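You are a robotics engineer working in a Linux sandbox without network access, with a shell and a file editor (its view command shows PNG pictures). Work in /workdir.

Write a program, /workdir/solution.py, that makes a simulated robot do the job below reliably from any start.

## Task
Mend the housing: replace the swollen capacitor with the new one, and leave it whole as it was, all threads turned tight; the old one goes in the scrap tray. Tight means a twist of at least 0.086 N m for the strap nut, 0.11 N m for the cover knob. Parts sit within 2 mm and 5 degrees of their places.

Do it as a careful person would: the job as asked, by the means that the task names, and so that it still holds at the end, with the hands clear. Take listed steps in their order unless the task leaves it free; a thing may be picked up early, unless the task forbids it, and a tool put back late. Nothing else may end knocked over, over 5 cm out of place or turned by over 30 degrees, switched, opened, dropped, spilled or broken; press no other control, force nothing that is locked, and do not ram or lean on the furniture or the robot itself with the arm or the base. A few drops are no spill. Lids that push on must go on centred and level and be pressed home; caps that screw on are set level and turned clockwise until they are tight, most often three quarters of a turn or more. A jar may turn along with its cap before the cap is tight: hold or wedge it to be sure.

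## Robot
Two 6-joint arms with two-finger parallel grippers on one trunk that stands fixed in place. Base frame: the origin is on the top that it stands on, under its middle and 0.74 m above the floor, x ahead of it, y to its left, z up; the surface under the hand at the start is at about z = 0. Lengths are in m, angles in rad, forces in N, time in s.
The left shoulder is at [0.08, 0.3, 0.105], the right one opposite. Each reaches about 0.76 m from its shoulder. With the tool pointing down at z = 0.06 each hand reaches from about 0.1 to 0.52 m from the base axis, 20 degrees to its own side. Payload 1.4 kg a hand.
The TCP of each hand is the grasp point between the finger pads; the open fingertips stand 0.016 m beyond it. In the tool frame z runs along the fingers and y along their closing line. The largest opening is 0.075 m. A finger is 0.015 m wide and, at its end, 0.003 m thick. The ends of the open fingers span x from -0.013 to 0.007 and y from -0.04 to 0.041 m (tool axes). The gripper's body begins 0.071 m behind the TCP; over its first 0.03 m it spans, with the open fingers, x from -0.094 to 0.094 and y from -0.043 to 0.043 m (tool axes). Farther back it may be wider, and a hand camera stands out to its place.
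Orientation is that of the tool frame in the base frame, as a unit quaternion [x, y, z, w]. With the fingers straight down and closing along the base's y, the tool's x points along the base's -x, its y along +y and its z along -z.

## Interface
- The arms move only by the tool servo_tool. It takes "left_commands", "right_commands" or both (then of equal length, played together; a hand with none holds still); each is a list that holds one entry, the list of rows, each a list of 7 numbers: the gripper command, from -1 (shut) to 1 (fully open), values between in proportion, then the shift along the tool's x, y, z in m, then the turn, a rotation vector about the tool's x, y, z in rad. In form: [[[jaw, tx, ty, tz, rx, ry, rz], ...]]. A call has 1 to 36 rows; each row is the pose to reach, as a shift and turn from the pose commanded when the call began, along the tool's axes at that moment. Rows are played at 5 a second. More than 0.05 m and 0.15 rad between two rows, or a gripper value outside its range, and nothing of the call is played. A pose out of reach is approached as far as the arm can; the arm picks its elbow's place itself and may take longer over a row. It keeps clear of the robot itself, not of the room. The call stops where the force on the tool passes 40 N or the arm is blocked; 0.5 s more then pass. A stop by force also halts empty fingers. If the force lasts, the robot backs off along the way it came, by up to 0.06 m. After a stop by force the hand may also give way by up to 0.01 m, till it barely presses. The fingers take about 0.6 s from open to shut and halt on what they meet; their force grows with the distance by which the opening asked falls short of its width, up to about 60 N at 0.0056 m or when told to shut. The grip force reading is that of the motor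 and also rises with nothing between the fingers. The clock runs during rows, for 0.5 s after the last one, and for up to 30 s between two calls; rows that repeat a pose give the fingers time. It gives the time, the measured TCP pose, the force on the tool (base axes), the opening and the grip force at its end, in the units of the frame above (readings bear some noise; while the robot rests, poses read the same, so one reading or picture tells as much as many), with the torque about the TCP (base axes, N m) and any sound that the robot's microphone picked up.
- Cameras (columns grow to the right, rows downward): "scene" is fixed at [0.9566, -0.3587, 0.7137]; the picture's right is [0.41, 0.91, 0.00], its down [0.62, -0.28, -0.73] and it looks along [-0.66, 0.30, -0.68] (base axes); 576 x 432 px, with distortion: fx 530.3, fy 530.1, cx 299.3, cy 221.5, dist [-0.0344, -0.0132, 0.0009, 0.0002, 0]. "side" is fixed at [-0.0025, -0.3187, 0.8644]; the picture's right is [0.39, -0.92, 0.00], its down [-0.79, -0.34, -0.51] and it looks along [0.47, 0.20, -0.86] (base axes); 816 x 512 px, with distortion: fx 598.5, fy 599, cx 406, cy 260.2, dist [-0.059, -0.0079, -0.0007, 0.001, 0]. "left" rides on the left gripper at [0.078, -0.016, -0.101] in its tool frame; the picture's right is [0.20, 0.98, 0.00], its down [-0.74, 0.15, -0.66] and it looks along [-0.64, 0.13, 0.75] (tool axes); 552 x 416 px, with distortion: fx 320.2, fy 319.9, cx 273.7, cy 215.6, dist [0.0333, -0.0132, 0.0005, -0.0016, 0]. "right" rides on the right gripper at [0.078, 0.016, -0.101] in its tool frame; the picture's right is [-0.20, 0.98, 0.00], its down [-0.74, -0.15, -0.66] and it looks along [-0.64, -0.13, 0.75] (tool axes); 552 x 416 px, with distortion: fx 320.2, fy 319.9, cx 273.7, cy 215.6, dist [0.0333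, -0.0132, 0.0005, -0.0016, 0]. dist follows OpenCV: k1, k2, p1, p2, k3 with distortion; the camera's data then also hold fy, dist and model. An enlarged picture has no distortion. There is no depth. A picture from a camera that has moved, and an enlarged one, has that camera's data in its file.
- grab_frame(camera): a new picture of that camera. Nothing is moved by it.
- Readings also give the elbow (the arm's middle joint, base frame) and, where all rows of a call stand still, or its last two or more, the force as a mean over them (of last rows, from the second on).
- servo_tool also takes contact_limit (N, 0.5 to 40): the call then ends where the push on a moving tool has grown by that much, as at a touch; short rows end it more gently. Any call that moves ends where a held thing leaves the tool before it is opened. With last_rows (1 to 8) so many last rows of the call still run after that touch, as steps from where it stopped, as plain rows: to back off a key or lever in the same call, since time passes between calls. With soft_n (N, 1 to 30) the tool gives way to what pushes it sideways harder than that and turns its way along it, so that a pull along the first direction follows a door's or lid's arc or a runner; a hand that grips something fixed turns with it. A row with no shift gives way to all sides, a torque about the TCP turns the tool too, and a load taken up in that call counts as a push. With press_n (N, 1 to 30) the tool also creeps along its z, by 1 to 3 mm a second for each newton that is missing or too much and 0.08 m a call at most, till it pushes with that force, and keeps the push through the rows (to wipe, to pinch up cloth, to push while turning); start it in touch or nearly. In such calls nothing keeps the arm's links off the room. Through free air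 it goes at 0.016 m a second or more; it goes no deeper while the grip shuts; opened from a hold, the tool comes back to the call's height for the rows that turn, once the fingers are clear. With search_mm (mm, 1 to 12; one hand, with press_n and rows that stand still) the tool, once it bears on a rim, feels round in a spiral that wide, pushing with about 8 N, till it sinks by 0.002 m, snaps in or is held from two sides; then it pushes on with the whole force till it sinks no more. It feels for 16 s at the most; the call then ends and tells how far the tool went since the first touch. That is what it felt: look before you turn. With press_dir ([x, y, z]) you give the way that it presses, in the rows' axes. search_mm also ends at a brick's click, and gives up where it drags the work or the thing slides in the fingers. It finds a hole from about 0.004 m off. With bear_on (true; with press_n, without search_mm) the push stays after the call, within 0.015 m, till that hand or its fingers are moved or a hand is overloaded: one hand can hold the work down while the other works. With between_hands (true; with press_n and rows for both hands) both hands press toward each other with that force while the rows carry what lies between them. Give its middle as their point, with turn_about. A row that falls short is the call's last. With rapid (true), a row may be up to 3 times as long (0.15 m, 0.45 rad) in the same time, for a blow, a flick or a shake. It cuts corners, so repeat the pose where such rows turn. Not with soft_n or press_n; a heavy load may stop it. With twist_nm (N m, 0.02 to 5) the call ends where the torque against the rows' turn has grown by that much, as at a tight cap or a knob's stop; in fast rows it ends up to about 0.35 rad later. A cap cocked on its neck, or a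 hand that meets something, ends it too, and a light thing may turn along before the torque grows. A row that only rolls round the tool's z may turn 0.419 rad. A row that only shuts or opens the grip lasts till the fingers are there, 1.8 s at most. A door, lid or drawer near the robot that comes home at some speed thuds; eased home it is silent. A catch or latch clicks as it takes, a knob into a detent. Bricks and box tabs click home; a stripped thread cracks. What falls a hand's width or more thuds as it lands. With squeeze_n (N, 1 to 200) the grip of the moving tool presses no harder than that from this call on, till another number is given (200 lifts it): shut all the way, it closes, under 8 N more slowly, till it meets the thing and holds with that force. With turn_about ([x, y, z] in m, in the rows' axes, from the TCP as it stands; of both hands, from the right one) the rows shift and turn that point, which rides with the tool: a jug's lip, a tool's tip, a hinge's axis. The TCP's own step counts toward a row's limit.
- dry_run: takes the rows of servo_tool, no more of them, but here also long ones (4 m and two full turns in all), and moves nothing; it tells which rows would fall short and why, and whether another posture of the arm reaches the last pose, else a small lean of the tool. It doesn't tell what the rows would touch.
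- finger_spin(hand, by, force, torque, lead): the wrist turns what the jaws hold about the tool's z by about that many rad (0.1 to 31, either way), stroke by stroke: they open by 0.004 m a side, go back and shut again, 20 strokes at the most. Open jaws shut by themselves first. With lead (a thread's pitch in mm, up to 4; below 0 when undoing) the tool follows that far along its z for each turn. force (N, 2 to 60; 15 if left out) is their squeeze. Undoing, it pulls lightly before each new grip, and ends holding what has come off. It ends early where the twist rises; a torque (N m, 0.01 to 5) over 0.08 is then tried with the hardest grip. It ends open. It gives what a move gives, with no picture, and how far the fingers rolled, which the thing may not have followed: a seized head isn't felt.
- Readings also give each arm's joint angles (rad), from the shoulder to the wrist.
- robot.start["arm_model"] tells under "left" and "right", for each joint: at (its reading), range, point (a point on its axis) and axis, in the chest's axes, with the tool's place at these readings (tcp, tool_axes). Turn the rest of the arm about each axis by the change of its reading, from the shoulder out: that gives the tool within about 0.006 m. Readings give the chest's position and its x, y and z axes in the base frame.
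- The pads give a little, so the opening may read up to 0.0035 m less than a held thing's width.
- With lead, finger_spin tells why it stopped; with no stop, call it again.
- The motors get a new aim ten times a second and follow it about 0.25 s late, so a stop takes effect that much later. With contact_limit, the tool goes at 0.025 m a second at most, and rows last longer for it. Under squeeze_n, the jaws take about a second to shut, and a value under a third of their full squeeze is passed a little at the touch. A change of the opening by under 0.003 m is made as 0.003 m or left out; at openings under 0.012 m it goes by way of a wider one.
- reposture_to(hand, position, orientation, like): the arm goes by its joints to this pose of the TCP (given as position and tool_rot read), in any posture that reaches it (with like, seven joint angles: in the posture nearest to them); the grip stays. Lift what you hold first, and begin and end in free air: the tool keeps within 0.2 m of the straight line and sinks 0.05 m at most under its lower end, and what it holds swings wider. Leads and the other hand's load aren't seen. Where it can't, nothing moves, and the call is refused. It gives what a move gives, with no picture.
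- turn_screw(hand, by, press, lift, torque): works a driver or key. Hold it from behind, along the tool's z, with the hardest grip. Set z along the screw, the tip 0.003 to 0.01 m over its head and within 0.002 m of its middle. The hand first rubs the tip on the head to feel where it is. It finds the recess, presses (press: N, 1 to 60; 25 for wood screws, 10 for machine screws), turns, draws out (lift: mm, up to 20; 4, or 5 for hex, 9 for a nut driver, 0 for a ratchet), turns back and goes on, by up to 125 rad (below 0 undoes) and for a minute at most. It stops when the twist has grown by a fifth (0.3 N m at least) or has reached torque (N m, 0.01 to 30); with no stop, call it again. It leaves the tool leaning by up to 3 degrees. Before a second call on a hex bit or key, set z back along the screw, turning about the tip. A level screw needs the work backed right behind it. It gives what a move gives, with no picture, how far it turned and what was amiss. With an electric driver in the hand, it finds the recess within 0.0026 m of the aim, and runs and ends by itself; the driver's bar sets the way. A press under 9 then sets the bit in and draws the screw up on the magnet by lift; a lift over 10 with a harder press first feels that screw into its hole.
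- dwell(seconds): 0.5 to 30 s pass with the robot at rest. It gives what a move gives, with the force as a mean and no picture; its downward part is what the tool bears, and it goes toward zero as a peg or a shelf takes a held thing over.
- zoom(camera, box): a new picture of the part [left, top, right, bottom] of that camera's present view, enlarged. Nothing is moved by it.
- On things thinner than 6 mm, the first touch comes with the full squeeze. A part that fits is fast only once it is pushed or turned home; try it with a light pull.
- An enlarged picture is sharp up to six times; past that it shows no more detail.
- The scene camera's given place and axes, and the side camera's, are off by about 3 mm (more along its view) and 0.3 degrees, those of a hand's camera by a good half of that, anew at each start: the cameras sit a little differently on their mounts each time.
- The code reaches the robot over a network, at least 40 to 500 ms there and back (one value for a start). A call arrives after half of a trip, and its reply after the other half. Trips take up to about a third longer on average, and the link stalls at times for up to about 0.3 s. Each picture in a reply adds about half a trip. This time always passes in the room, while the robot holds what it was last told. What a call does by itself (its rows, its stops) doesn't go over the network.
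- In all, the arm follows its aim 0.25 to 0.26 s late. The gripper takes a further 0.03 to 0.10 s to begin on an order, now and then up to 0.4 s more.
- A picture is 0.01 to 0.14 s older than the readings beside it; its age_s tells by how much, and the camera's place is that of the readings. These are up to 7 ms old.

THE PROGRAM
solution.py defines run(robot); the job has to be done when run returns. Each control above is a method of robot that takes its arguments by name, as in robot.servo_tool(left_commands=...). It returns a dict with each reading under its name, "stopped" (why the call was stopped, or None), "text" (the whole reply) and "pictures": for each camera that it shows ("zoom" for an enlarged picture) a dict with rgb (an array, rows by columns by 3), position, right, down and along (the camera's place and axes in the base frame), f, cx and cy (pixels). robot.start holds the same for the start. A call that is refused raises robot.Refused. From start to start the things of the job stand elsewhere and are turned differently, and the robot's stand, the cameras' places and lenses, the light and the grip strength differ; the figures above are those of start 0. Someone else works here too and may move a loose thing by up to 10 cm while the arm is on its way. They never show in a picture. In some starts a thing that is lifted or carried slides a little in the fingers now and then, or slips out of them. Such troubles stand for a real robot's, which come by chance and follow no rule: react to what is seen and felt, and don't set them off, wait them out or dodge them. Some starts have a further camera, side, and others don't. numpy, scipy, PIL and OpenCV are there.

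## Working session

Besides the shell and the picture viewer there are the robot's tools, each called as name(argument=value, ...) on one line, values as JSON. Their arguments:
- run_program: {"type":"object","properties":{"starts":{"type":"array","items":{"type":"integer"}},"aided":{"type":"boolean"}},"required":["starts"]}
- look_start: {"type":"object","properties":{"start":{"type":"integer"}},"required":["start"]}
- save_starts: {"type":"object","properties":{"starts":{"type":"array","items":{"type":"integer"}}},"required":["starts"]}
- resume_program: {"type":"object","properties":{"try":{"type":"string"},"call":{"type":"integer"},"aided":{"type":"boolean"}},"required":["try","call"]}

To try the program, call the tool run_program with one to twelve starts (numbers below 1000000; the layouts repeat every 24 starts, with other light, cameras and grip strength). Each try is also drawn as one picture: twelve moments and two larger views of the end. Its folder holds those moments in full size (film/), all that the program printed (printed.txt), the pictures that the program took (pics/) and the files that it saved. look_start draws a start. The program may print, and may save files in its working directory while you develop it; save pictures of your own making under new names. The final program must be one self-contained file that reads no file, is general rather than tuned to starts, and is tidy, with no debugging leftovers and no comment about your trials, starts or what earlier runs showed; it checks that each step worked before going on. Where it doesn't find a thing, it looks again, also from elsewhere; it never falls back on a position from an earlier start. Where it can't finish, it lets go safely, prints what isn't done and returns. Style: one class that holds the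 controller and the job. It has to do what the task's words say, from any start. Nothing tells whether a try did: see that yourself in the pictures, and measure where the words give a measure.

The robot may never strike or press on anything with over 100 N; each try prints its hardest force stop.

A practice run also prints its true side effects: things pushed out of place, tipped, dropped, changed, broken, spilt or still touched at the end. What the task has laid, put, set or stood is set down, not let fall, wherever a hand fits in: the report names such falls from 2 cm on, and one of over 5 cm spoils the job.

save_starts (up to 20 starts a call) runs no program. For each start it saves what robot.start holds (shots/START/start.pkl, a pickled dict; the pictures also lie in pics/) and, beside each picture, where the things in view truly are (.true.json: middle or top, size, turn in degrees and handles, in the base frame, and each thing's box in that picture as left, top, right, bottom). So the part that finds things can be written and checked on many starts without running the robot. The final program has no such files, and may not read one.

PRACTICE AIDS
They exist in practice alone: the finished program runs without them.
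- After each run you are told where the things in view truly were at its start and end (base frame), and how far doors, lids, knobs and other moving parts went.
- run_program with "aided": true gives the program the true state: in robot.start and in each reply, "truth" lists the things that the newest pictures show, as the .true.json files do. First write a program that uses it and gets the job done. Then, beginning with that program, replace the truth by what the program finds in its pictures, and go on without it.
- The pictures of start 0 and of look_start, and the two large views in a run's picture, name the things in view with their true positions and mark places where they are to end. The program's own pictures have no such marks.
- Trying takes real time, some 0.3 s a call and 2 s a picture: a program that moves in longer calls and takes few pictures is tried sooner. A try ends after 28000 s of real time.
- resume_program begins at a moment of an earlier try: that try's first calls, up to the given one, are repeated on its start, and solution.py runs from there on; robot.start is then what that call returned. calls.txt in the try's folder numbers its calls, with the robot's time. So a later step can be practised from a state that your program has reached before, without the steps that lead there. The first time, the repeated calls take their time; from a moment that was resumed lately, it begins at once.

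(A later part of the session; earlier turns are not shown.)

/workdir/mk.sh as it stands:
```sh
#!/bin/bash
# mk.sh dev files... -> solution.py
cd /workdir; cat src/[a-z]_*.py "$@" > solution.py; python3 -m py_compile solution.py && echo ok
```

```bash
cd /workdir && cat src/h_skills.py
```

```text
    # -------------------------------------------------------------- taking and leaving things

    def grasp(self, thing, width):
        """Shut the fingers on a thing and check that it is there; a thing that lies tumbled may be caught askew."""
        place, size = self.place(thing), thing.kind.size
        self.set_jaw(squeeze_n=thing.kind.squeeze)
        thing.square = abs(self.gap() - width) < 0.002 + 0.04 * width
        if not (thing.square or not self.standing(thing) and min(0.8 * size.min(), 0.7 * width) < self.gap() < np.linalg.norm(size)):
            self.missed(thing, width)
        local = inverse(self.tool()) @ place
        thing.width, thing.local = self.gap(), squared(thing.kind, local) if thing.square else local
        thing.holder, thing.shunned, self.held = "hand", [], thing

    def missed(self, thing, width):
        """Draw back from a thing that the fingers did not get hold of."""
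        self.set_jaw(min(WIDE, max(self.gap(), width) + 0.007))
        if thing.holder == "housing":
            self.rise(HOVER)
            self.sight_seated(thing)
        else:
            thing.sure = False
            thing.shunned.append(self.middle(thing))
            self.draw_back(self.backing(self.tool()))
        raise Mishap(f"the fingers missed the {thing.name}")

    def release(self, holder, place, opening):
        self.slide(self.tool())
        self.held.holder, self.held.local, self.held = holder, place, None
        if place[2, 2] > 0.99:
            self.barred = []
        self.set_jaw(opening)

    def lose(self, thing):
        """Note that a thing has fallen from where it was."""
        thing.local, thing.holder, thing.sure, thing.fallen = flattened(self.place(thing)), "table", False, True
        self.held = None

    def pick(self, thing, goal, width, opening):
        """Pick a thing up from the table, following it with the camera on the way down."""
        self.set_jaw(opening)
        self.travel(shifted(goal, self.backing(goal)))
        for reach in (0.014, 0.006):
            before = self.place(thing)
            if not self.sight(thing, reach) and thing.doubts < 2:
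                thing.sure, thing.doubts = False, thing.doubts + 1
                raise Mishap(f"the {thing.name} is not where it was")
            middle, turn = carry(before, thing.kind.middle), difference(self.place(thing), before)[3:]
            if np.linalg.norm(turn * (1, 1, 0.6)) > 0.25:
                raise Mishap(f"the {thing.name} lies otherwise than it seemed")
            goal = shifted(about(middle, turn[2]) @ goal, self.middle(thing) - middle)
            aim = self.within_reach(goal)
            self.settle(shifted(aim, 0.45 * self.backing(aim)), MM, 1 if reach > 0.01 else 2)
        self.slide(aim, 0.008)
        below, tolerance = (0.012, 3 * MM) if self.reach(aim[:3, 3]) > 0.55 and not self.standing(thing) else (0.0, 0.5 * MM)
        for _ in range(4):
            if self.off(aim, below) > tolerance:
                self.settle(shifted(aim, -below / 6 * EZ), 0.7 * MM, 1)
        thing.doubts, standing, blocked = 0, self.standing(thing), self.off(aim, below) > 0.006
        if blocked or not standing:
            self.barred.append(self.joints())
        if blocked:
            self.missed(thing, width)
        self.grasp(thing, width)
        self.barred = [] if standing else self.barred[:-1]
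        self.draw_back(self.within_reach(shifted(self.tool(), self.backing(aim)))[:3, 3] - self.tool()[:3, 3])

    def set_down(self, plan, floor=0.0):
        """Lower the held thing until it bears on the floor, in the first pose that the plan gives for its grip, and let go."""
        thing = self.held
        opening = thing.width + (0.022 if thing.kind is COVER else 0.012)
        goal = self.approach(plan(inverse(thing.local), opening), self.backing)
        if goal is None:
            self.barred = []
            raise Mishap(f"there is no place to leave the {thing.name}")
        before = thing.local
        seen = self.sight_held()
        if np.linalg.norm(difference(thing.local, before)[3:]) > 2 * DEG and (goal @ before)[2, 2] > 0.99:
            goal = self.approach([*islice(plan(inverse(thing.local), opening), 1), goal], self.backing)
        goal = shifted(goal, (floor - bottom(thing.kind, goal @ thing.local)) * EZ)
        self.slide(shifted(goal, 0.012 * EZ), 0.015)
        heights = (self.press(goal, depth, 0.004) + depth for depth in (0.004, 0.009, 0.014))
        bears = any(height > 0.0025 for height in heights)
        if not bears or self.tool()[2, 3] > goal[2, 3] + 0.01 + 0.004 * len(self.barred):
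            self.bare &= np.linalg.norm((self.cells - goal[:3, 3])[:, :2], axis=1) > (0.05 if bears else 0.09)
            self.barred.append(self.joints())
            self.draw_back(self.backing(goal))
            raise Mishap(f"the {thing.name} did not come to rest on the table")
        place = self.place(thing)
        if seen and place[2, 2] > np.cos(thing.kind.tilts[-1] + 0.14):
            place = shifted(flattened(place), bottom(thing.kind, place) * EZ)
        self.release("table", place, opening)
        thing.sure = seen
        self.draw_back(self.backing(goal))

    def park(self):
        """Leave the held thing upright on the table, if possible where the camera will see it as the hand comes back."""
        thing = self.held
        spots, solids = self.spots(thing, self.middle(thing)), self.obstacles(thing)

        def plan(grip, opening):
            for goal in self.landings(thing, grip, EZ, spots[:20], opening):
                if self.unscreened(goal, carry(goal @ inverse(grip), thing.kind.middle), solids):
                    yield goal
            yield from self.standings(thing, grip, spots, opening)
            yield from self.landings(thing, grip, -grip[:3, 2], spots, opening)

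        self.set_down(plan)

    def standing(self, thing):
        return thing.local[2, 2] > 0.9999

    def first_grip(self, thing):
        """The best way to pick up a thing as it lies, with nothing else between the fingers; in a tight place they may brush its neighbours."""
        others, grips = self.obstacles(thing), self.rough_grips(thing)
        hollow = thing.kind is COVER and thing.local[2, 2] < -0.8
        solids = others + ([(thing.local @ place, size) for place, size in CUP] if hollow else self.solids(thing))
        uprights, walls = [(place, size) for place, size in others if place[2, 3] > 0.02], self.solids(self.things["tray"])[1:]
        floor = min(0.0, bottom(thing.kind, self.place(thing))) + 2.5 * MM
        for margin, elbow, share in ((2 * MM, 0.55, 1), (MM, 0.0, 1), (0.5 * MM, 0.0, 0.55), (-1.5 * MM, 0.0, 0.45), (-3 * MM, 0.0, 0.45)):
            for goal, width, opening in grips:
                opening = width + share * (opening - width)
                if (self.access(goal, self.backing(goal), opening, solids, margin, floor, elbow)
                        and clearance(carry(goal, self.hand_points(width)), others) > min(margin, -MM)
                        and self.between(goal, width / 2, uprights) > min(margin, 0) and self.between(goal, opening, walls) > max(margin, -MM)):
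                    return goal, width, opening
        if self.barred:
            self.barred = []
            return self.first_grip(thing)
        thing.sure = False
        thing.shunned.append(self.middle(thing))
        raise Mishap(f"the {thing.name} lies where the hand cannot take it")

    def fitting_grip(self, thing):
        """A pose in which the hand can take a standing part so as to fit it, and the turn that it will have on its seat; or None."""
        place, kind, solids = self.place(thing), thing.kind, self.obstacles(thing)
        leans = self.turning_range(thing)[:1] if kind.pitch else None
        goals = [goal for goal in self.holds(thing, place, leans)
                 if self.access(goal, self.backing(goal), kind.opening, solids, 2 * MM, place[2, 3] + 2 * MM, 0.4)]
        goals.sort(key=lambda goal: not self.unscreened(goal, self.middle(thing), solids))
        return next(((goal, turn) for turn, goal in product((0, np.pi) if kind.period else ROLLS, goals) if kind.pitch
                     or self.fits_seat(thing, self.home(thing) @ upright(CENTRE, turn) @ inverse(place) @ goal)), None)

    def righting(self, thing):
        """A plan for leaving a thing upright where the hand can take it again, or else lying so that it can be stood up."""
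        spots, solids, kind = self.spots(thing, self.housing()[:3, 3]), self.obstacles(thing), thing.kind
        up = self.place(thing)[2, :3]
        back = (up if abs(up[2]) < 0.7 else -thing.local[2, :3]) * (1, 1, 0)
        sides = sorted((EY, -EY) + (EX, -EX) * (kind is not STRAP), key=lambda axis: -axis @ back)[:2] if kind.period else [unit(back)]

        def plan(grip, opening):
            for goal in self.standings(thing, grip, spots, opening, 0.006) if thing.square or len(kind.tilts) > 1 else ():
                holds = self.holds(thing, flattened(goal @ inverse(grip)), (0.2,))
                if any(abs(wrap(facing(hold) - self.outward(hold[:3, 3]))) < 1.75
                       and self.access(hold, self.backing(hold), kind.opening, solids, 0.008) for hold in holds):
                    yield goal
            for side in sides:
                awkward, toward = [], unit(np.cross(side, np.cross(side, grip[:3, 2])))
                for tilt in (0, -0.2) if kind is COVER else (0, 0.2, 0.42) + (0.92,) * (kind is STRAP):
                    for goal in self.landings(thing, grip, unit(side + np.tan(tilt) * toward), spots, opening):
                        place = goal @ inverse(grip)
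                        waist = carry(place, kind.waist) + 0.008 * EZ
                        steep, plumb = tip_at(waist, heading(-place[:3, 2]), 51 * DEG), tip_at(waist, heading(place[:3, 2]))
                        turn = max(1.1, abs(wrap(facing(steep) - self.outward(steep[:3, 3]))))
                        room = next((room for room in (0.02, 0.008) if self.access(steep, self.backing(steep), opening, solids, room)), 0)
                        if turn == 1.1 and room == 0.02:
                            yield goal
                        else:
                            cost = -20 * room if room else 0.4 if self.access(plumb, self.backing(plumb), opening, solids, 0.008, elbow=0.4) else 1.2
                            awkward.append((turn + abs(tilt) + cost, goal))
                yield from (goal for _, goal in sorted(awkward, key=lambda option: option[0]))
            yield from self.landings(thing, grip, -grip[:3, 2], spots, opening)
        return plan

    def stand_up(self, thing, handy):
        """See to it that a thing stands upright where handy finds a use for it, and give what that finds."""
        for _ in range(8):
            if not self.held:
                if not thing.sure:
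                    self.locate(thing)
                if thing.kind.pitch and thing.fallen and self.standing(thing):
                    self.check_face(thing)
                if self.standing(thing) and (found := handy(thing)):
                    return found
                self.pick(thing, *self.first_grip(thing))
                self.sight_held()
            self.set_down(self.righting(thing))
            thing.sure = thing.sure and self.sight(thing)
        raise Mishap(f"the {thing.name} does not stay upright")

    def fetch(self, thing):
        """Pick a part up from the table in a grip with which it can be fitted."""
        goal, thing.turn = self.stand_up(thing, self.fitting_grip)
        room = clearance(carry(goal, self.hand_points(thing.kind.opening)), self.obstacles(thing))
        self.pick(thing, goal, thing.kind.width, thing.kind.opening + np.clip(room, 0.004, 0.012))

    # -------------------------------------------------------------- working in the housing

    def reach_into(self, thing, aim):
        """Bring the open fingers round a part of the housing, never pushing on where they land on something; aim gives their pose."""
        self.set_jaw(thing.kind.opening)
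        self.travel(shifted(aim(), HOVER * EZ))
        for _ in range(4):
            self.check_housing()
            self.slide(shifted(aim(), 0.014 * EZ), 0.01)
            self.settle(shifted(aim(), 0.014 * EZ), 0.7 * MM, 2)
            if self.press(aim(), 0, 0.005) < 0.003:
                return self.settle(aim(), tries=2)
            self.rise(HOVER - 0.005)
        raise Mishap(f"the fingers do not get round the {thing.name}")

    def draw_out(self, thing):
        """Lift the held part straight off its seat, pulling harder step by step if it sticks."""
        start = self.tool()
        clear = self.home(thing)[2, 3] + thing.kind.entry + 0.008 - self.place(thing)[2, 3]
        for pull, pace in ((0.012, 0.003), (0.017, 0.05), (0.022, 0.05), (0.027, 0.05)):
            self.slide(self.within_reach(shifted(start, pull * EZ)), pace, bound=True)
            if self.tool()[2, 3] > start[2, 3] + 0.007:
                return self.rise(max(start[2, 3] + clear - self.tool()[2, 3], 0.003))
        self.slide(start, bound=True)
        self.release("housing", thing.seat, thing.kind.opening)
        raise Mishap(f"the {thing.name} does not come off")

    def lift_off(self, thing):
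        goal = next((goal for goal in self.holds(thing, self.home(thing)) if self.fits_seat(thing, goal)), None)
        if goal is None:
            raise Unfinished(f"the hand cannot get at the {thing.name}")
        grip = inverse(self.housing()) @ goal
        self.reach_into(thing, lambda: self.housing() @ grip)
        self.grasp(thing, thing.kind.width)
        self.draw_out(thing)

    def stroke(self, thing, grip, start, end, rise, pull=0.0, arch=0.0, step=0.27, **options):
        """Turn the hand round a thread from one yaw to another, holding its part at grip and following its rise."""
        axis, count = self.place_on_thread(thing), int(abs(end - start) / step) + 1
        steps = [(share, arch * min(1, 4 * share, 4 - 4 * share)) for share in np.linspace(0, 1, count + 1)[1:]]
        steps += [(1, pull / 2), (1, pull)] if pull else []
        poses = [upright(axis + (share * rise + extra) * EZ, start + share * (end - start)) @ grip for share, extra in steps]
        return self.follow(poses, **({"rapid": True} if step > 0.14 else {}), **options)

    def regrip(self, thing, grip, yaw, look):
        """Bring the open fingers round a nut or the knob at this yaw, for the next stroke."""
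        def aim():
            return upright(self.place_on_thread(thing), yaw) @ grip

        if self.off(upright(self.place_on_thread(thing), self.hand_yaw()) @ grip) < 0.008:
            self.stroke(thing, grip, self.hand_yaw(), yaw, 0, arch=0.004, jaw=jaw_for(thing.kind.opening))
            if self.off(aim()) < 0.004:
                if look:
                    self.check_housing()
                self.settle(aim(), MM, 1)
                if self.off(aim()) < 0.003:
< truncated lines 253-373 >
...ounds or self.press(goal, -0.007) < 0.003)

    def hang_on(self, goal):
        """Lower the strap over its studs; tells whether it lies on the pillars."""
        return self.press(goal, -0.007) < STRAP.entry - 2.2 * MM and self.press(goal, 0.003) < 1.8 * MM

    def close(self, goal):
        """Lower the cover over the post, and rock it about the post in a spiral until its skirt finds the rim; tells whether it did."""
        if self.press(goal, -0.03, 0.01) > 0.034 or self.press(goal, -0.014, 0.005) > 0.018:
            return False
        boss, light = carry(self.home(self.held), COVER.hold * EZ), shifted(goal, MM * EZ)
        self.press(light, 0)
        for turns in np.split(np.sqrt(np.arange(1, 85) * 7.0), 6):
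            if self.tool()[2, 3] < goal[2, 3] + 3.2 * MM:
                break
            self.follow([pose(boss, rot(0.13 * DEG * turn * level(turn))) @ pose(-boss) @ light for turn in turns], bound=True)
        return self.press(goal, 0.003) < 2.8 * MM

    def fit(self, thing):
        """Put the held capacitor, strap or cover in its place."""
        rests = self.plug_in if thing.kind is CAPACITOR else self.hang_on if thing.kind is STRAP else self.close
        self.seat(thing, lambda: self.home(thing) @ upright(CENTRE, thing.turn), rests)
        self.release("housing", thing.seat, thing.kind.opening)

    def start_thread(self, thing):
        """Set the held nut or knob on its thread and turn it until the thread holds it."""
        kind = thing.kind
        _, first, last = self.turning_range(thing)

        def aim():
            return upright(self.home(thing)[:3, 3], last - facing(inverse(thing.local)))

        def rests(goal):
            height = self.press(shifted(goal, kind.rest * EZ), 0.003)
            if height > 0.003 or np.linalg.norm((self.tool() - goal)[:2, 3]) > 0.004:
                return False
            thing.raised = kind.rest + height
            start = self.hand_yaw()
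            grip = inverse(upright(self.place_on_thread(thing), start)) @ self.tool()
            thing.holder, thing.local, held, self.held = "housing", thing.seat, thing.local, None
            self.stroke(thing, shifted(grip, -0.002 * EZ), start, first, 0, 0.009, bound=True)
            thing.holder, thing.local, self.held = "hand", held, thing
            if self.tool()[2, 3] < (self.place_on_thread(thing) + grip[:3, 3])[2] + 0.0035:
                return True
            self.slide(shifted(self.tool(), 0.005 * EZ))
            self.stroke(thing, shifted(grip, 0.012 * EZ), first, last, 0)
            return False

        self.seat(thing, aim, rests)
        thing.raised = kind.rest - kind.pitch * (last - first) / (2 * np.pi)
        self.release("housing", thing.seat, kind.opening)

    def resists(self, thing, grip, yaw, squeeze):
        """Turn a thread on from this yaw in short steps until it bears its full twist; tells whether it does."""
        self.set_jaw(squeeze_n=squeeze)
        if self.gap() < 0.7 * thing.kind.width:
            self.missed(thing, thing.kind.width)
        for start in yaw - 0.12 * np.arange(9):
            self.stroke(thing, grip, start, start - 0.12, 0, step=0.1, bound=True)
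            if -self.value("wrist_torque") @ self.tool()[:3, 2] > thing.kind.twist:
                return True
        return False

    def tighten(self, thing):
        """Turn a nut or the knob down until a twist stops the hand, and then on until it is felt to be tight."""
        kind = thing.kind
        lean, first, last = self.turning_range(thing)
        grip, hard, stopped = tip_at(kind.hold * EZ, 0, lean), 0, None
        for count in range(int(3 * kind.rest / kind.pitch * 2 * np.pi / (last - first))):
            self.regrip(thing, grip, last, count % 4 == 1)
            squeeze = 40 if hard < 5 else 60
            if stopped:
                if self.resists(thing, grip, last, squeeze):
                    return self.set_jaw(kind.opening)
                stopped = None
            else:
                drop = min(thing.raised, kind.pitch * (last - first) / (2 * np.pi))
                loose = thing.raised - drop > 0.8 * kind.pitch
                options = dict(squeeze_n=kind.squeeze) if loose else dict(squeeze_n=squeeze, step=0.135, twist_nm=0.7 * kind.twist)
                stopped = self.stroke(thing, grip, last, first, -drop, jaw=-1.0, bound=True, **options) or hard > 6
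                if self.gap() < 0.7 * kind.width:
                    self.missed(thing, kind.width)
            thing.raised = max(0.0, thing.raised - kind.pitch * (last - self.hand_yaw()) / (2 * np.pi))
            hard += not thing.raised
        raise Unfinished(f"the {thing.name} does not get tight")

    def put_on(self, thing):
        """Fit a part, and take it off again for another try if it is seen not to sit right."""
        if thing.holder != "housing":
            self.fetch(thing)
            (self.start_thread if thing.kind.pitch else self.fit)(thing)
        if thing.kind.pitch:
            self.tighten(thing)
        self.rise(HOVER)
        height, tilt = self.sight_seated(thing)
        if height > 2.5 * MM or tilt > 5 * DEG:
            thing.raised = min(max(height, 0.0), thing.kind.rest)
            self.take_off(thing)
            raise Mishap(f"the {thing.name} did not sit right")
        self.reserved.pop(thing.name, None)

    # -------------------------------------------------------------- the whole job

    def lookouts(self):
        """High poses of the hand from which its camera overlooks the table."""
        base = self.arm.points[0] * (1, 1, 0)
        inward = -np.sign(base[1])
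        goals = (self.steepest(base + 0.28 * level(inward * turn) + 0.4 * EZ, roll) for turn in (0.0, 0.9, -0.9, 1.7) for roll in (1.8, -1.8))
        return (goal for goal in goals if goal is not None)

    def take_stock(self):
        """Find the things, moving the arms out of the way and looking from the hands where some are hidden."""
        views = self.room_views()
        missing = self.survey(views)
        near = self.middle(self.things["housing"]) if "housing" in self.things else CENTRE
        for self.arm in sorted(self.arms.values(), key=lambda arm: self.reach(near, arm)):
            for goal in self.lookouts() if missing else ():
                self.travel(goal)
                missing = self.survey(self.room_views()) and self.survey([self.look()])
                if not missing:
                    break
        if set(missing) - {"leaflet"}:
            raise Unfinished(f"not found: {', '.join(missing)}")
        self.map_table(views)

    def choose_arm(self):
        """Take the arm that reaches everything best, and put the other out of its way."""
        points = np.array([self.middle(self.things[name]) for name in ("housing", "tray", "new capacitor")])
        arm, idle = sorted(self.arms.values(), key=lambda arm: (self.reach(points, arm) * (1.55, 1.03, 1)).max())
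        hand = self.read_pose(idle)[:3, 3]
        if np.linalg.norm((points - hand)[:, :2], axis=1).min() < 0.27 and self.reach(points, idle).min() < 0.33:
            self.arm = idle
            turn = max(np.linspace(-1.6, 1.6, 9), key=lambda turn: np.linalg.norm(points - idle.points[0] - 0.25 * level(turn), axis=1).min())
            self.travel(self.steepest(idle.points[0] * (1, 1, 0) + 0.25 * level(turn) + 0.32 * EZ))
        self.arm = arm
        housing = self.things["housing"]
        arm.guess[SITE] = arm.fix[SITE] = (*housing.local[:2, 3], 0)
        housing.holder, housing.local = "housing", np.eye(4)
        for name, (kind, seat) in PARTS.items():
            self.things.setdefault(name, new_thing(name, kind, "housing", pose(seat))).seat = pose(seat)

    def study_housing(self):
        """Look at the housing from several sides, which shows how the arm's readings err."""
        found, camera_known = 0, self.arm.lens_shift.any()
        self.set_jaw(WIDE)
        for rolls in ((0, 0.4, -0.4), (1.2, 0.8, 0.4), (-1.2, -0.8, -0.4), (0, 0.4, -0.4)):
            point = self.housing()[:3, 3] + (0.06 if found < 3 else 0.045) * EZ
            goal = next((goal for roll in rolls for goal in self.vantages(point, 0.1, [roll])), None)
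            if goal is not None:
                self.travel(goal)
                camera_known = camera_known or self.find_camera()
                found += self.sight_housing(0.04 if found < 2 else 0.012)
        if found < 2:
            self.things["housing"].sure = False
            raise Mishap("the housing is not where it was")

    def find_housing(self):
        """Find the housing again after it has been moved."""
        self.withdraw()
        self.scan_housing(self.room_views())
        if self.held:
            self.park()
        self.set_jaw(WIDE)
        self.approach(self.vantages(self.housing()[:3, 3] + 0.06 * EZ, 0.15))
        self.scan_housing([self.look()])
        self.things["housing"].sure = True
        self.study_housing()

    def recoil(self):
        """Let go of what is fixed, and lift the hand clear of where it was at work."""
        if not self.held and self.arm.jaw < 0 and self.gap() > (self.arm.jaw + 1) * WIDE / 2 + 0.003:
            self.set_jaw(self.gap() + 0.007)
        if self.tool()[2, 3] < 0.125:
            self.rise(HOVER)

    def attempt(self, step, *arguments):
        """Do a step, and do it again after a mishap."""
        self.barred = []
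        for count in range(12):
            try:
                if count:
                    self.recoil()
                if "housing" in self.things and not self.things["housing"].sure:
                    self.find_housing()
                return step(*arguments)
            except Mishap as mishap:
                print(f"Trying again: {mishap}.")
                reason = mishap
        raise Unfinished(reason)

    def reserve(self):
        """Keep room for the hand at the tray and for the cover on the table."""
        old, cover = self.things["old capacitor"], self.things["cover"]
        goal = next(self.binning(old)(tip_at(CAPACITOR.hold * EZ, np.pi / 2, 0.1), 0.05), None)
        if goal is not None:
            self.reserved[old.name] = carry(goal, self.hand_points(0.05)), []
        for spot in self.spots(cover, self.housing()[:3, 3])[:1]:
            self.reserved[cover.name] = np.zeros((0, 3)), self.solids(cover, pose(spot))

    def withdraw(self):
        """Take the hand up and away from everything."""
        base = self.arm.points[0] * (1, 1, 0)
        self.travel(self.steepest(base + 0.25 * level(self.outward(self.tool()[:3, 3])) + 0.22 * EZ))

    def find_spare(self, thing):
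        """Find the new capacitor, and make sure of the board on or beside which it lies."""
        self.locate(thing)
        board = self.things.get("board") or new_thing("board", BOARD, sure=False)
        for count in range(2):
            if board.sure or count and self.approach(self.vantages(self.middle(board), 0.15)) is None:
                break
            view = self.look()
            feet = self.patches(board, view, self.middle(thing), 0.13)[:2]
            if not any(self.sight_flat(board, view, 0.04, foot) for foot in feet) and feet:
                if board.local is None or np.linalg.norm(self.middle(board) - feet[0]) > 0.05:
                    board.local = upright(feet[0])
            if board.local is None:
                break
            self.things["board"] = board

    def pull_board(self, board, thing):
        """Pull the board a little nearer by its rails, together with the thing that lies on it."""
        rails = carry(board.local, 0.0205 * EZ)
        out, opening = self.outward(rails), 0.036
        yaw = out + wrap(heading(board.local[:3, 0]) - out, np.pi)
        goals = (tip_at(rails - short * level(yaw), yaw + skew, lean)
                 for skew, short, lean in product((0, 0.15, -0.15, 0.3, -0.3), (0.004, 0.012), np.arange(0.94, 0.7, -0.04)))
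        goal = next((goal for goal in goals if self.access(goal, self.backing(goal), opening, self.obstacles(), 0.5 * MM, elbow=0.6)), None)
        if goal is None:
            return
        self.set_jaw(opening)
        self.travel(shifted(goal, self.backing(goal)))
        self.slide(goal, 0.008)
        self.settle(shifted(goal, -2 * MM * EZ), 2 * MM)
        self.set_jaw(squeeze_n=20)
        if self.gap() > 0.015:
            start = self.tool()
            self.slide(shifted(start, -min(self.leeway, self.reach(self.middle(thing)) - FAR + 0.018) * level(out)), 0.004)
            shift = (self.tool() - start)[:3, 3] * (1, 1, 0)
            board.local, thing.local = shifted(board.local, shift), shifted(thing.local, shift)
            self.leeway -= np.linalg.norm(shift)
        thing.sure = False
        self.set_jaw(opening)
        self.draw_back(self.backing(goal))

    def prepare(self):
        """Share out the room on the table, and stand the new capacitor ready."""
        new, board = self.things["new capacitor"], self.things.get("board")
        for _ in range(2):
            if board and self.leeway > 0.01 and self.reach(self.middle(new)) > FAR and distances(self.middle(new)[None], self.solids(board)[0]) < 0.018:
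                self.pull_board(board, new)
        self.map_table(self.room_views())
        self.reserve()
        self.stand_up(new, lambda thing: self.reach(self.middle(thing)) < 0.45)
        holds = self.holds(new, self.place(new), (0.1,))
        self.reserved[new.name] = np.vstack([carry(hold, self.hand_points(0.05)) for hold in holds]), []

    def steps(self):
        names = list(PARTS)[:5]
        return ([("find the things", self.take_stock), ("choose an arm", self.choose_arm), ("measure the housing", self.study_housing),
                 ("find the new capacitor", self.find_spare, "new capacitor"), ("stand the new capacitor ready", self.prepare)]
                + [(f"take the {name} off", self.take_off, name) for name in names]
                + [("put the old capacitor in the tray", self.scrap, "old capacitor")]
                + [(f"fit the {name}", self.put_on, name) for name in ["new capacitor"] + names[::-1]] + [("clear the hands", self.withdraw)])

    def give_up(self):
        """Leave what is held, and take the hand away."""
        for step in [self.recoil, self.park] * 3 + [self.withdraw]:
            with suppress(Unfinished, Mishap, self.robot.Refused):
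                if self.held or step != self.park:
                    step()

    def mend(self):
        steps = self.steps()
        for index, (_, step, *names) in enumerate(steps):
            try:
                self.attempt(step, *(self.things[name] for name in names))
            except (Unfinished, self.robot.Refused) as reason:
                self.give_up()
                print(f"Stopped: {reason}. Not done: {'; '.join(words for words, *_ in steps[index:])}.")
                return
        print("The capacitor is replaced and the housing is closed and tight.")


def run(robot):
    Job(robot).mend()
```

```bash
cd /workdir && ./mk.sh && wc -l solution.py && python3 -m pyflakes solution.py 2>&1 | head; grep -nE "open\(|pickle|truth|start[0-9]|debug|trace" solution.py | head; cp solution.py tmp/final_ctx18.py
```

```text
ok
2506 solution.py
python3.13: No module named pyflakes
311:def trace(view, shape, place):
333:    points, pixels, normals, polarity = trace(view, shape, place)
380:    _, pixels, normals, polarity = trace(view, shape, place)
```

run_program(starts=[241,242,243,244,245,246,247,248,249,250,251,252])

```text
start 241: the program ran to its end; ended at 1270 s after 719 calls; force stops 0; side effects: none; picture: runs/072_start241/film.png
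truly, at the start (base frame, m): brown switch housing middle [0.389, 0.142, 0.049], turned 165.0 degrees; housing cover middle [0.389, 0.142, 0.052], turned 165.0 degrees; new capacitor middle [0.177, 0.089, 0.021], turned 120.0 degrees; cover knob middle [0.389, 0.142, 0.097], turned 165.0 degrees; scrap top [0.641, 0.111, 0.004], turned 171.0 degrees; switch housing leaflet middle [0.493, -0.099, 0.133], turned 179.0 degrees; scrap tray middle [0.641, 0.111, 0.015], turned 171.0 degrees; spares board middle [0.187, 0.046, 0.01], turned -158.0 degrees
truly, at the end (base frame, m): brown switch housing middle [0.389, 0.142, 0.049], turned 165.0 degrees; capacitor strap middle [0.397, 0.173, 0.062], turned 165.0 degrees; housing cover middle [0.39, 0.142, 0.052], turned 160.0 degrees; new capacitor middle [0.398, 0.172, 0.037], turned -15.0 degrees; cover knob middle [0.389, 0.142, 0.097], turned 71.0 degrees; swollen capacitor middle [0.609, 0.117, 0.014], turned -110.0 degrees; scrap top [0.641, 0.111, 0.004], turned 171.0 degrees; switch housing leaflet middle [0.493, -0.099, 0.133], turned 179.0 degrees; spares board middle [0.177, 0.043, 0.01], turned -155.0 degrees; scrap tray middle [0.641, 0.111, 0.015], turned 171.0 degrees
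Trying again: the knob slipped out of the fingers.
Trying again: the strap slipped out of the fingers.
The capacitor is replaced and the housing is closed and tight.

start 242: the program ran to its end; ended at 1235 s after 641 calls; force stops 0; side effects: none; picture: runs/072_start242/film.png
truly, at the start (base frame, m): brown switch housing middle [0.352, -0.219, 0.049], turned 27.0 degrees; housing cover middle [0.352, -0.219, 0.052], turned 27.0 degrees; new capacitor middle [0.666, -0.16, 0.017], turned -8.0 degrees; cover knob middle [0.352, -0.219, 0.097], turned 27.0 degrees; scrap top [0.151, -0.096, 0.004], turned -16.0 degrees; switch housing leaflet middle [0.492, 0.151, 0.133], turned 2.0 degrees; scrap tray middle [0.151, -0.096, 0.015], turned -16.0 degrees; spares board middle [0.71, -0.092, 0.01], turned -7.0 degrees
truly, at the end (base frame, m): brown switch housing middle [0.353, -0.219, 0.049], turned 26.0 degrees; housing cover middle [0.353, -0.219, 0.052], turned 38.0 degrees; new capacitor middle [0.367, -0.246, 0.037], turned 26.0 degrees; cover knob middle [0.353, -0.219, 0.097], turned 154.0 degrees; swollen capacitor middle [0.149, -0.097, 0.023], turned -20.0 degrees; scrap top [0.151, -0.096, 0.004], turned -16.0 degrees; switch housing leaflet middle [0.492, 0.151, 0.133], turned 2.0 degrees; scrap tray middle [0.151, -0.096, 0.015], turned -16.0 degrees
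The capacitor is replaced and the housing is closed and tight.

start 243: the program ran to its end; ended at 1369 s after 790 calls; force stops 0; side effects: none; picture: runs/072_start243/film.png
truly, at the start (base frame, m): brown switch housing middle [0.427, 0.221, 0.049], turned -173.0 degrees; housing cover middle [0.427, 0.221, 0.052], turned -173.0 degrees; new capacitor middle [0.121, 0.164, 0.016], turned -79.0 degrees; cover knob middle [0.427, 0.221, 0.097], turned -173.0 degrees; scrap top [0.644, 0.054, 0.004], turned 174.0 degrees; switch housing leaflet middle [0.412, -0.138, 0.133], turned 177.0 degrees; spares board middle [0.156, 0.074, 0.01], turned 170.0 degrees; scrap tray middle [0.644, 0.054, 0.015], turned 174.0 degrees
truly, at the end (base frame, m): brown switch housing middle [0.426, 0.221, 0.049], turned -173.0 degrees; capacitor strap middle [0.422, 0.252, 0.062], turned -173.0 degrees; housing cover middle [0.427, 0.222, 0.052], turned -169.0 degrees; new capacitor middle [0.423, 0.252, 0.037], turned -173.0 degrees; strap nut middle [0.453, 0.256, 0.064], turned -171.0 degrees; strap nut middle [0.392, 0.248, 0.064], turned -38.0 degrees; cover knob middle [0.426, 0.221, 0.097], turned -133.0 degrees; swollen capacitor middle [0.656, 0.051, 0.014], turned -111.0 degrees; scrap top [0.644, 0.054, 0.004], turned 174.0 degrees; switch housing leaflet middle [0.412, -0.138, 0.133], turned 177.0 degrees; spares board middle [0.156, 0.074, 0.01], turned 170.0 degrees; scrap tray middle [0.644, 0.054, 0.015], turned 174.0 degrees
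Trying again: the new capacitor slipped out of the fingers.
Trying again: the new capacitor is not where it was.
The capacitor is replaced and the housing is closed and tight.

start 244: the program ran to its end; ended at 1124 s after 635 calls; force stops 0; side effects: none; picture: runs/072_start244/film.png
truly, at the start (base frame, m): brown switch housing middle [0.337, 0.157, 0.049], turned -173.0 degrees; housing cover middle [0.337, 0.157, 0.052], turned -173.0 degrees; new capacitor middle [0.192, 0.096, 0.021], turned -38.0 degrees; cover knob middle [0.337, 0.157, 0.097], turned -173.0 degrees; scrap top [0.648, 0.101, 0.004], turned -180.0 degrees; switch housing leaflet middle [0.464, -0.147, 0.133], turned 168.0 degrees; spares board middle [0.147, 0.115, 0.01], turned -168.0 degrees; scrap tray middle [0.648, 0.101, 0.015], turned -180.0 degrees
truly, at the end (base frame, m): brown switch housing middle [0.337, 0.157, 0.049], turned -172.0 degrees; housing cover middle [0.337, 0.158, 0.052], turned -173.0 degrees; new capacitor middle [0.333, 0.188, 0.037], turned -173.0 degrees; cover knob middle [0.337, 0.157, 0.097], turned -105.0 degrees; swollen capacitor middle [0.62, 0.096, 0.014], turned -96.0 degrees; scrap top [0.648, 0.101, 0.004], turned -180.0 degrees; switch housing leaflet middle [0.464, -0.147, 0.133], turned 168.0 degrees; spares board middle [0.147, 0.115, 0.01], turned -168.0 degrees; scrap tray middle [0.648, 0.101, 0.015], turned -180.0 degrees
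The capacitor is replaced and the housing is closed and tight.

start 245: the program ran to its end; ended at 1286 s after 646 calls; force stops 0; side effects: none; picture: runs/072_start245/film.png
truly, at the start (base frame, m): brown switch housing middle [0.4, 0.244, 0.049], turned -154.0 degrees; housing cover middle [0.4, 0.244, 0.052], turned -154.0 degrees; new capacitor middle [0.129, 0.097, 0.021], turned -90.0 degrees; cover knob middle [0.4, 0.244, 0.097], turned -154.0 degrees; scrap top [0.69, 0.108, 0.004], turned 164.0 degrees; switch housing leaflet middle [0.509, -0.142, 0.133], turned -174.0 degrees; spares board middle [0.145, 0.061, 0.01], turned -164.0 degrees; scrap tray middle [0.69, 0.108, 0.015], turned 164.0 degrees
truly, at the end (base frame, m): brown switch housing middle [0.4, 0.244, 0.049], turned -154.0 degrees; housing cover middle [0.4, 0.244, 0.052], turned -155.0 degrees; new capacitor middle [0.387, 0.272, 0.037], turned -154.0 degrees; cover knob middle [0.4, 0.244, 0.097], turned -61.0 degrees; swollen capacitor middle [0.661, 0.124, 0.014], turned -103.0 degrees; scrap top [0.69, 0.108, 0.004], turned 164.0 degrees; switch housing leaflet middle [0.509, -0.142, 0.133], turned -174.0 degrees; spares board middle [0.145, 0.061, 0.01], turned -164.0 degrees
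The capacitor is replaced and the housing is closed and tight.

start 246: the program ran to its end; ended at 1259 s after 726 calls; force stops 0; side effects: none; picture: runs/072_start246/film.png
truly, at the start (base frame, m): brown switch housing middle [0.379, -0.174, 0.049], turned 37.0 degrees; housing cover middle [0.379, -0.174, 0.052], turned 37.0 degrees; new capacitor middle [0.732, -0.055, 0.023], turned 148.0 degrees; cover knob middle [0.379, -0.174, 0.097], turned 37.0 degrees; scrap top [0.143, -0.122, 0.004], turned -20.0 degrees; switch housing leaflet middle [0.373, 0.124, 0.133], turned 9.0 degrees; scrap tray middle [0.143, -0.122, 0.015], turned -20.0 degrees; spares board middle [0.706, -0.083, 0.01], turned 22.0 degrees
truly, at the end (base frame, m): brown switch housing middle [0.379, -0.175, 0.049], turned 37.0 degrees; housing cover middle [0.379, -0.175, 0.052], turned 43.0 degrees; new capacitor middle [0.397, -0.199, 0.037], turned -143.0 degrees; cover knob middle [0.379, -0.175, 0.097], turned 169.0 degrees; swollen capacitor middle [0.143, -0.121, 0.023], turned -22.0 degrees; scrap top [0.143, -0.122, 0.004], turned -20.0 degrees; switch housing leaflet middle [0.373, 0.124, 0.133], turned 9.0 degrees; scrap tray middle [0.143, -0.122, 0.015], turned -20.0 degrees; spares board middle [0.675, -0.096, 0.01], turned 23.0 degrees
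Trying again: the new capacitor slipped out of the fingers.
The capacitor is replaced and the housing is closed and tight.

start 247: the program ran to its end; ended at 1410 s after 747 calls; force stops 0; side effects: none; picture: runs/072_start247/film.png
truly, at the start (base frame, m): brown switch housing middle [0.4, -0.245, 0.049], turned 16.0 degrees; housing cover middle [0.4, -0.245, 0.052], turned 16.0 degrees; new capacitor middle [0.653, 0.001, 0.015], turned 68.0 degrees; cover knob middle [0.4, -0.245, 0.097], turned 16.0 degrees; scrap top [0.19, -0.117, 0.004], turned -13.0 degrees; switch housing leaflet middle [0.341, 0.111, 0.133], turned 4.0 degrees; scrap tray middle [0.19, -0.117, 0.015], turned -13.0 degrees; spares board middle [0.67, -0.089, 0.01], turned -16.0 degrees
truly, at the end (base frame, m): brown switch housing middle [0.4, -0.246, 0.049], turned 16.0 degrees; capacitor strap middle [0.408, -0.275, 0.062], turned 16.0 degrees; housing cover middle [0.4, -0.245, 0.052], turned 17.0 degrees; strap nut middle [0.379, -0.284, 0.064], turned 158.0 degrees; strap nut middle [0.438, -0.267, 0.064], turned 56.0 degrees; cover knob middle [0.4, -0.246, 0.097], turned 142.0 degrees; swollen capacitor middle [0.186, -0.122, 0.023], turned -35.0 degrees; scrap top [0.19, -0.117, 0.004], turned -13.0 degrees; switch housing leaflet middle [0.341, 0.111, 0.133], turned 4.0 degrees; scrap tray middle [0.19, -0.117, 0.015], turned -13.0 degrees
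Trying again: the new capacitor is not where it was.
Trying again: the new capacitor does not go onto its seat.
The capacitor is replaced and the housing is closed and tight.

start 248: the program ran to its end; ended at 1236 s after 594 calls; force stops 0; side effects: none; picture: runs/072_start248/film.png
truly, at the start (base frame, m): brown switch housing middle [0.205, 0.049, 0.049], turned 166.0 degrees; housing cover middle [0.205, 0.049, 0.052], turned 166.0 degrees; new capacitor middle [-0.107, 0.168, 0.023], turned 86.0 degrees; cover knob middle [0.205, 0.049, 0.097], turned 166.0 degrees; scrap top [0.261, -0.209, 0.004], turned 122.0 degrees; scrap tray middle [0.261, -0.209, 0.015], turned 122.0 degrees; motor cover board middle [0.134, -0.304, -0.198], turned 135.0 degrees
truly, at the end (base frame, m): brown switch housing middle [0.205, 0.049, 0.049], turned 167.0 degrees; housing cover middle [0.205, 0.049, 0.052], turned 172.0 degrees; new capacitor middle [0.213, 0.079, 0.037], turned 167.0 degrees; cover knob middle [0.205, 0.049, 0.097], turned -49.0 degrees; swollen capacitor middle [0.255, -0.196, 0.014], turned -160.0 degrees; scrap top [0.261, -0.209, 0.004], turned 122.0 degrees; scrap tray middle [0.261, -0.209, 0.015], turned 122.0 degrees; spares board middle [-0.139, 0.166, 0.01], turned 110.0 degrees; switch housing leaflet middle [-0.184, -0.096, 0.133], turned 140.0 degrees
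Trying again: the cover slipped out of the fingers.
The capacitor is replaced and the housing is closed and tight.

start 249: the program ran to its end; ended at 1342 s after 623 calls; force stops 0; side effects: none; picture: runs/072_start249/film.png
truly, at the start (base frame, m): brown switch housing middle [0.336, 0.225, 0.049], turned 160.0 degrees; housing cover middle [0.336, 0.225, 0.052], turned 160.0 degrees; new capacitor middle [0.139, 0.101, 0.021], turned 104.0 degrees; cover knob middle [0.336, 0.225, 0.097], turned 160.0 degrees; scrap top [0.649, 0.079, 0.004], turned 167.0 degrees; switch housing leaflet middle [0.488, -0.138, 0.133], turned 174.0 degrees; scrap tray middle [0.649, 0.079, 0.015], turned 167.0 degrees; spares board middle [0.143, 0.064, 0.01], turned -165.0 degrees
truly, at the end (base frame, m): brown switch housing middle [0.335, 0.225, 0.049], turned 161.0 degrees; capacitor strap middle [0.345, 0.255, 0.062], turned 161.0 degrees; housing cover middle [0.335, 0.225, 0.052], turned 161.0 degrees; new capacitor middle [0.346, 0.254, 0.037], turned -19.0 degrees; strap nut middle [0.375, 0.244, 0.064], turned 24.0 degrees; cover knob middle [0.335, 0.225, 0.097], turned -125.0 degrees; swollen capacitor middle [0.661, 0.078, 0.014], turned -107.0 degrees; scrap top [0.649, 0.079, 0.004], turned 167.0 degrees; switch housing leaflet middle [0.488, -0.138, 0.133], turned 174.0 degrees; spares board middle [0.143, 0.064, 0.01], turned -165.0 degrees; scrap tray middle [0.649, 0.079, 0.015], turned 167.0 degrees
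The capacitor is replaced and the housing is closed and tight.

start 250: the program ran to its end; ended at 1665 s after 916 calls; force stops 0; side effects: none; picture: runs/072_start250/film.png
truly, at the start (base frame, m): brown switch housing middle [0.39, 0.241, 0.049], turned 148.0 degrees; housing cover middle [0.39, 0.241, 0.052], turned 148.0 degrees; new capacitor middle [0.058, 0.106, 0.016], turned 142.0 degrees; cover knob middle [0.39, 0.241, 0.097], turned 148.0 degrees; scrap top [0.637, 0.119, 0.004], turned 158.0 degrees; switch housing leaflet middle [0.465, -0.137, 0.133], turned -173.0 degrees; scrap tray middle [0.637, 0.119, 0.015], turned 158.0 degrees; spares board middle [0.136, 0.074, 0.01], turned -176.0 degrees
truly, at the end (base frame, m): brown switch housing middle [0.388, 0.242, 0.049], turned 150.0 degrees; capacitor strap middle [0.403, 0.269, 0.062], turned 150.0 degrees; housing cover middle [0.388, 0.242, 0.052], turned 150.0 degrees; new capacitor middle [0.403, 0.269, 0.037], turned -29.0 degrees; strap nut middle [0.43, 0.254, 0.064], turned -172.0 degrees; cover knob middle [0.388, 0.242, 0.097], turned -89.0 degrees; swollen capacitor middle [0.622, 0.134, 0.014], turned -114.0 degrees; scrap top [0.637, 0.119, 0.004], turned 158.0 degrees; switch housing leaflet middle [0.465, -0.137, 0.133], turned -173.0 degrees; spares board middle [0.136, 0.074, 0.01], turned -176.0 degrees; scrap tray middle [0.637, 0.119, 0.015], turned 158.0 degrees
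The capacitor is replaced and the housing is closed and tight.

start 251: the program ran to its end; ended at 1204 s after 674 calls; force stops 0; side effects: none; picture: runs/072_start251/film.png
truly, at the start (base frame, m): brown switch housing middle [0.22, -0.014, 0.049], turned -82.0 degrees; housing cover middle [0.22, -0.014, 0.052], turned -82.0 degrees; new capacitor middle [0.278, -0.196, 0.021], turned 25.0 degrees; cover knob middle [0.22, -0.014, 0.097], turned -82.0 degrees; scrap top [0.248, 0.389, 0.004], turned -89.0 degrees; scrap tray middle [0.248, 0.389, 0.015], turned -89.0 degrees; spares board middle [0.232, -0.196, 0.01], turned -93.0 degrees; switch housing leaflet middle [0.445, 0.042, 0.133], turned -85.0 degrees; teal t-shirt middle [0.26, -0.621, 0.002], its own corners (two of the hem, then the upper outer ends) [[0.078, -0.881, 0.002], [0.442, -0.881, 0.003], [0.534, -0.494, 0.003], [-0.014, -0.494, 0.003]], the middle of its top edge [0.26, -0.397, 0.002], 100% lying open
truly, at the end (base frame, m): brown switch housing middle [0.219, -0.014, 0.049], turned -82.0 degrees; housing cover middle [0.219, -0.013, 0.052], turned -83.0 degrees; new capacitor middle [0.188, -0.018, 0.037], turned -82.0 degrees; cover knob middle [0.219, -0.014, 0.097], turned -49.0 degrees; swollen capacitor middle [0.248, 0.387, 0.023], turned -66.0 degrees; scrap top [0.248, 0.389, 0.004], turned -89.0 degrees; switch housing leaflet middle [0.445, 0.042, 0.133], turned -85.0 degrees; spares board middle [0.232, -0.196, 0.01], turned -93.0 degrees; scrap tray middle [0.248, 0.389, 0.015], turned -89.0 degrees; teal t-shirt middle [0.26, -0.621, 0.002], its own corners (two of the hem, then the upper outer ends) [[0.078, -0.881, 0.002],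 [0.442, -0.881, 0.003], [0.534, -0.494, 0.003], [-0.014, -0.494, 0.003]], the middle of its top edge [0.26, -0.397, 0.002], 100% lying open
The capacitor is replaced and the housing is closed and tight.

start 252: the program ran to its end; ended at 1065 s after 584 calls; force stops 0; side effects: none; picture: runs/072_start252/film.png
truly, at the start (base frame, m): brown switch housing middle [0.197, 0.032, 0.049], turned -123.0 degrees; housing cover middle [0.197, 0.032, 0.052], turned -123.0 degrees; new capacitor middle [0.267, -0.219, 0.021], turned 130.0 degrees; cover knob middle [0.197, 0.032, 0.097], turned -123.0 degrees; scrap top [0.241, 0.364, 0.004], turned -79.0 degrees; scrap tray middle [0.241, 0.364, 0.015], turned -79.0 degrees; switch housing leaflet middle [0.438, 0.112, 0.133], turned -92.0 degrees; spares board middle [0.227, -0.203, 0.01], turned -105.0 degrees; teal t-shirt middle [0.26, -0.621, 0.002], its own corners (two of the hem, then the upper outer ends) [[0.078, -0.881, 0.002], [0.442, -0.881, 0.003], [0.534, -0.494, 0.003], [-0.014, -0.494, 0.003]], the middle of its top edge [0.26, -0.397, 0.002], 100% lying open
truly, at the end (base frame, m): brown switch housing middle [0.197, 0.033, 0.049], turned -123.0 degrees; housing cover middle [0.197, 0.032, 0.052], turned -128.0 degrees; new capacitor middle [0.171, 0.049, 0.037], turned 57.0 degrees; cover knob middle [0.197, 0.033, 0.097], turned 6.0 degrees; swollen capacitor middle [0.239, 0.364, 0.023], turned -69.0 degrees; scrap top [0.241, 0.364, 0.004], turned -79.0 degrees; switch housing leaflet middle [0.438, 0.112, 0.133], turned -92.0 degrees; spares board middle [0.227, -0.203, 0.01], turned -105.0 degrees; scrap tray middle [0.241, 0.364, 0.015], turned -79.0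 degrees; teal t-shirt middle [0.26, -0.621, 0.002], its own corners (two of the hem, then the upper outer ends) [[0.078, -0.881, 0.002], [0.442, -0.881, 0.003], [0.534, -0.494, 0.003], [-0.014, -0.494, 0.003]], the middle of its top edge [0.26, -0.397, 0.002], 100% lying open
The capacitor is replaced and the housing is closed and tight.
```

View /workdir/runs/072_start242/film.png

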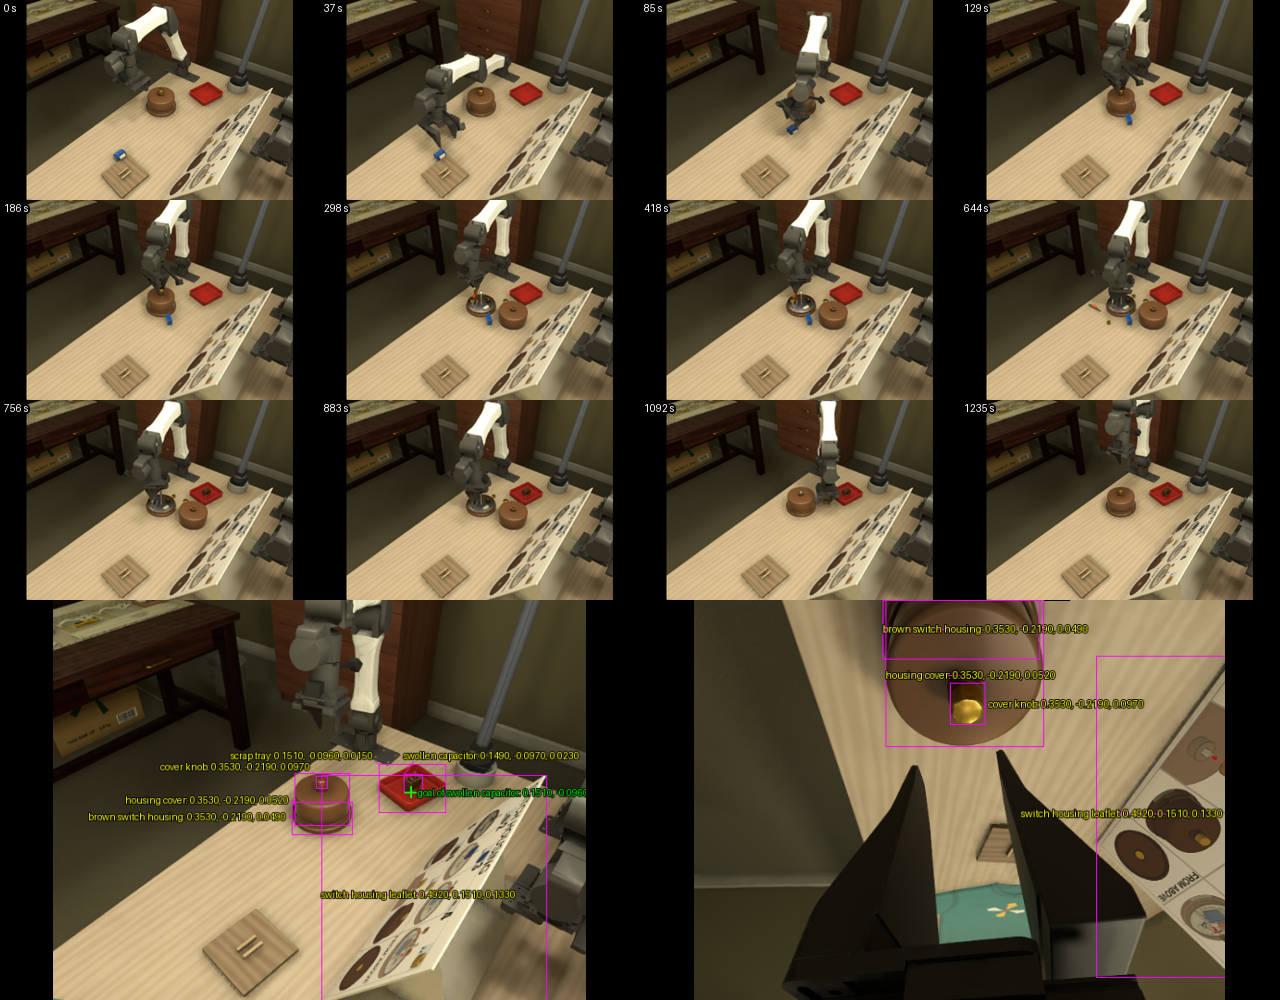

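```bash
cd /workdir && ls runs/072_start242 runs/072_start242/film; cat runs/072_start242/printed.txt
```

```text
runs/072_start242:
calls.txt
film
film.png
pics
printed.txt
solution.py

runs/072_start242/film:
00_0s.png
01_37s.png
02_85s.png
03_129s.png
04_186s.png
05_298s.png
06_418s.png
07_644s.png
08_756s.png
09_883s.png
10_1092s.png
11_1235s.png
The capacitor is replaced and the housing is closed and tight.
```

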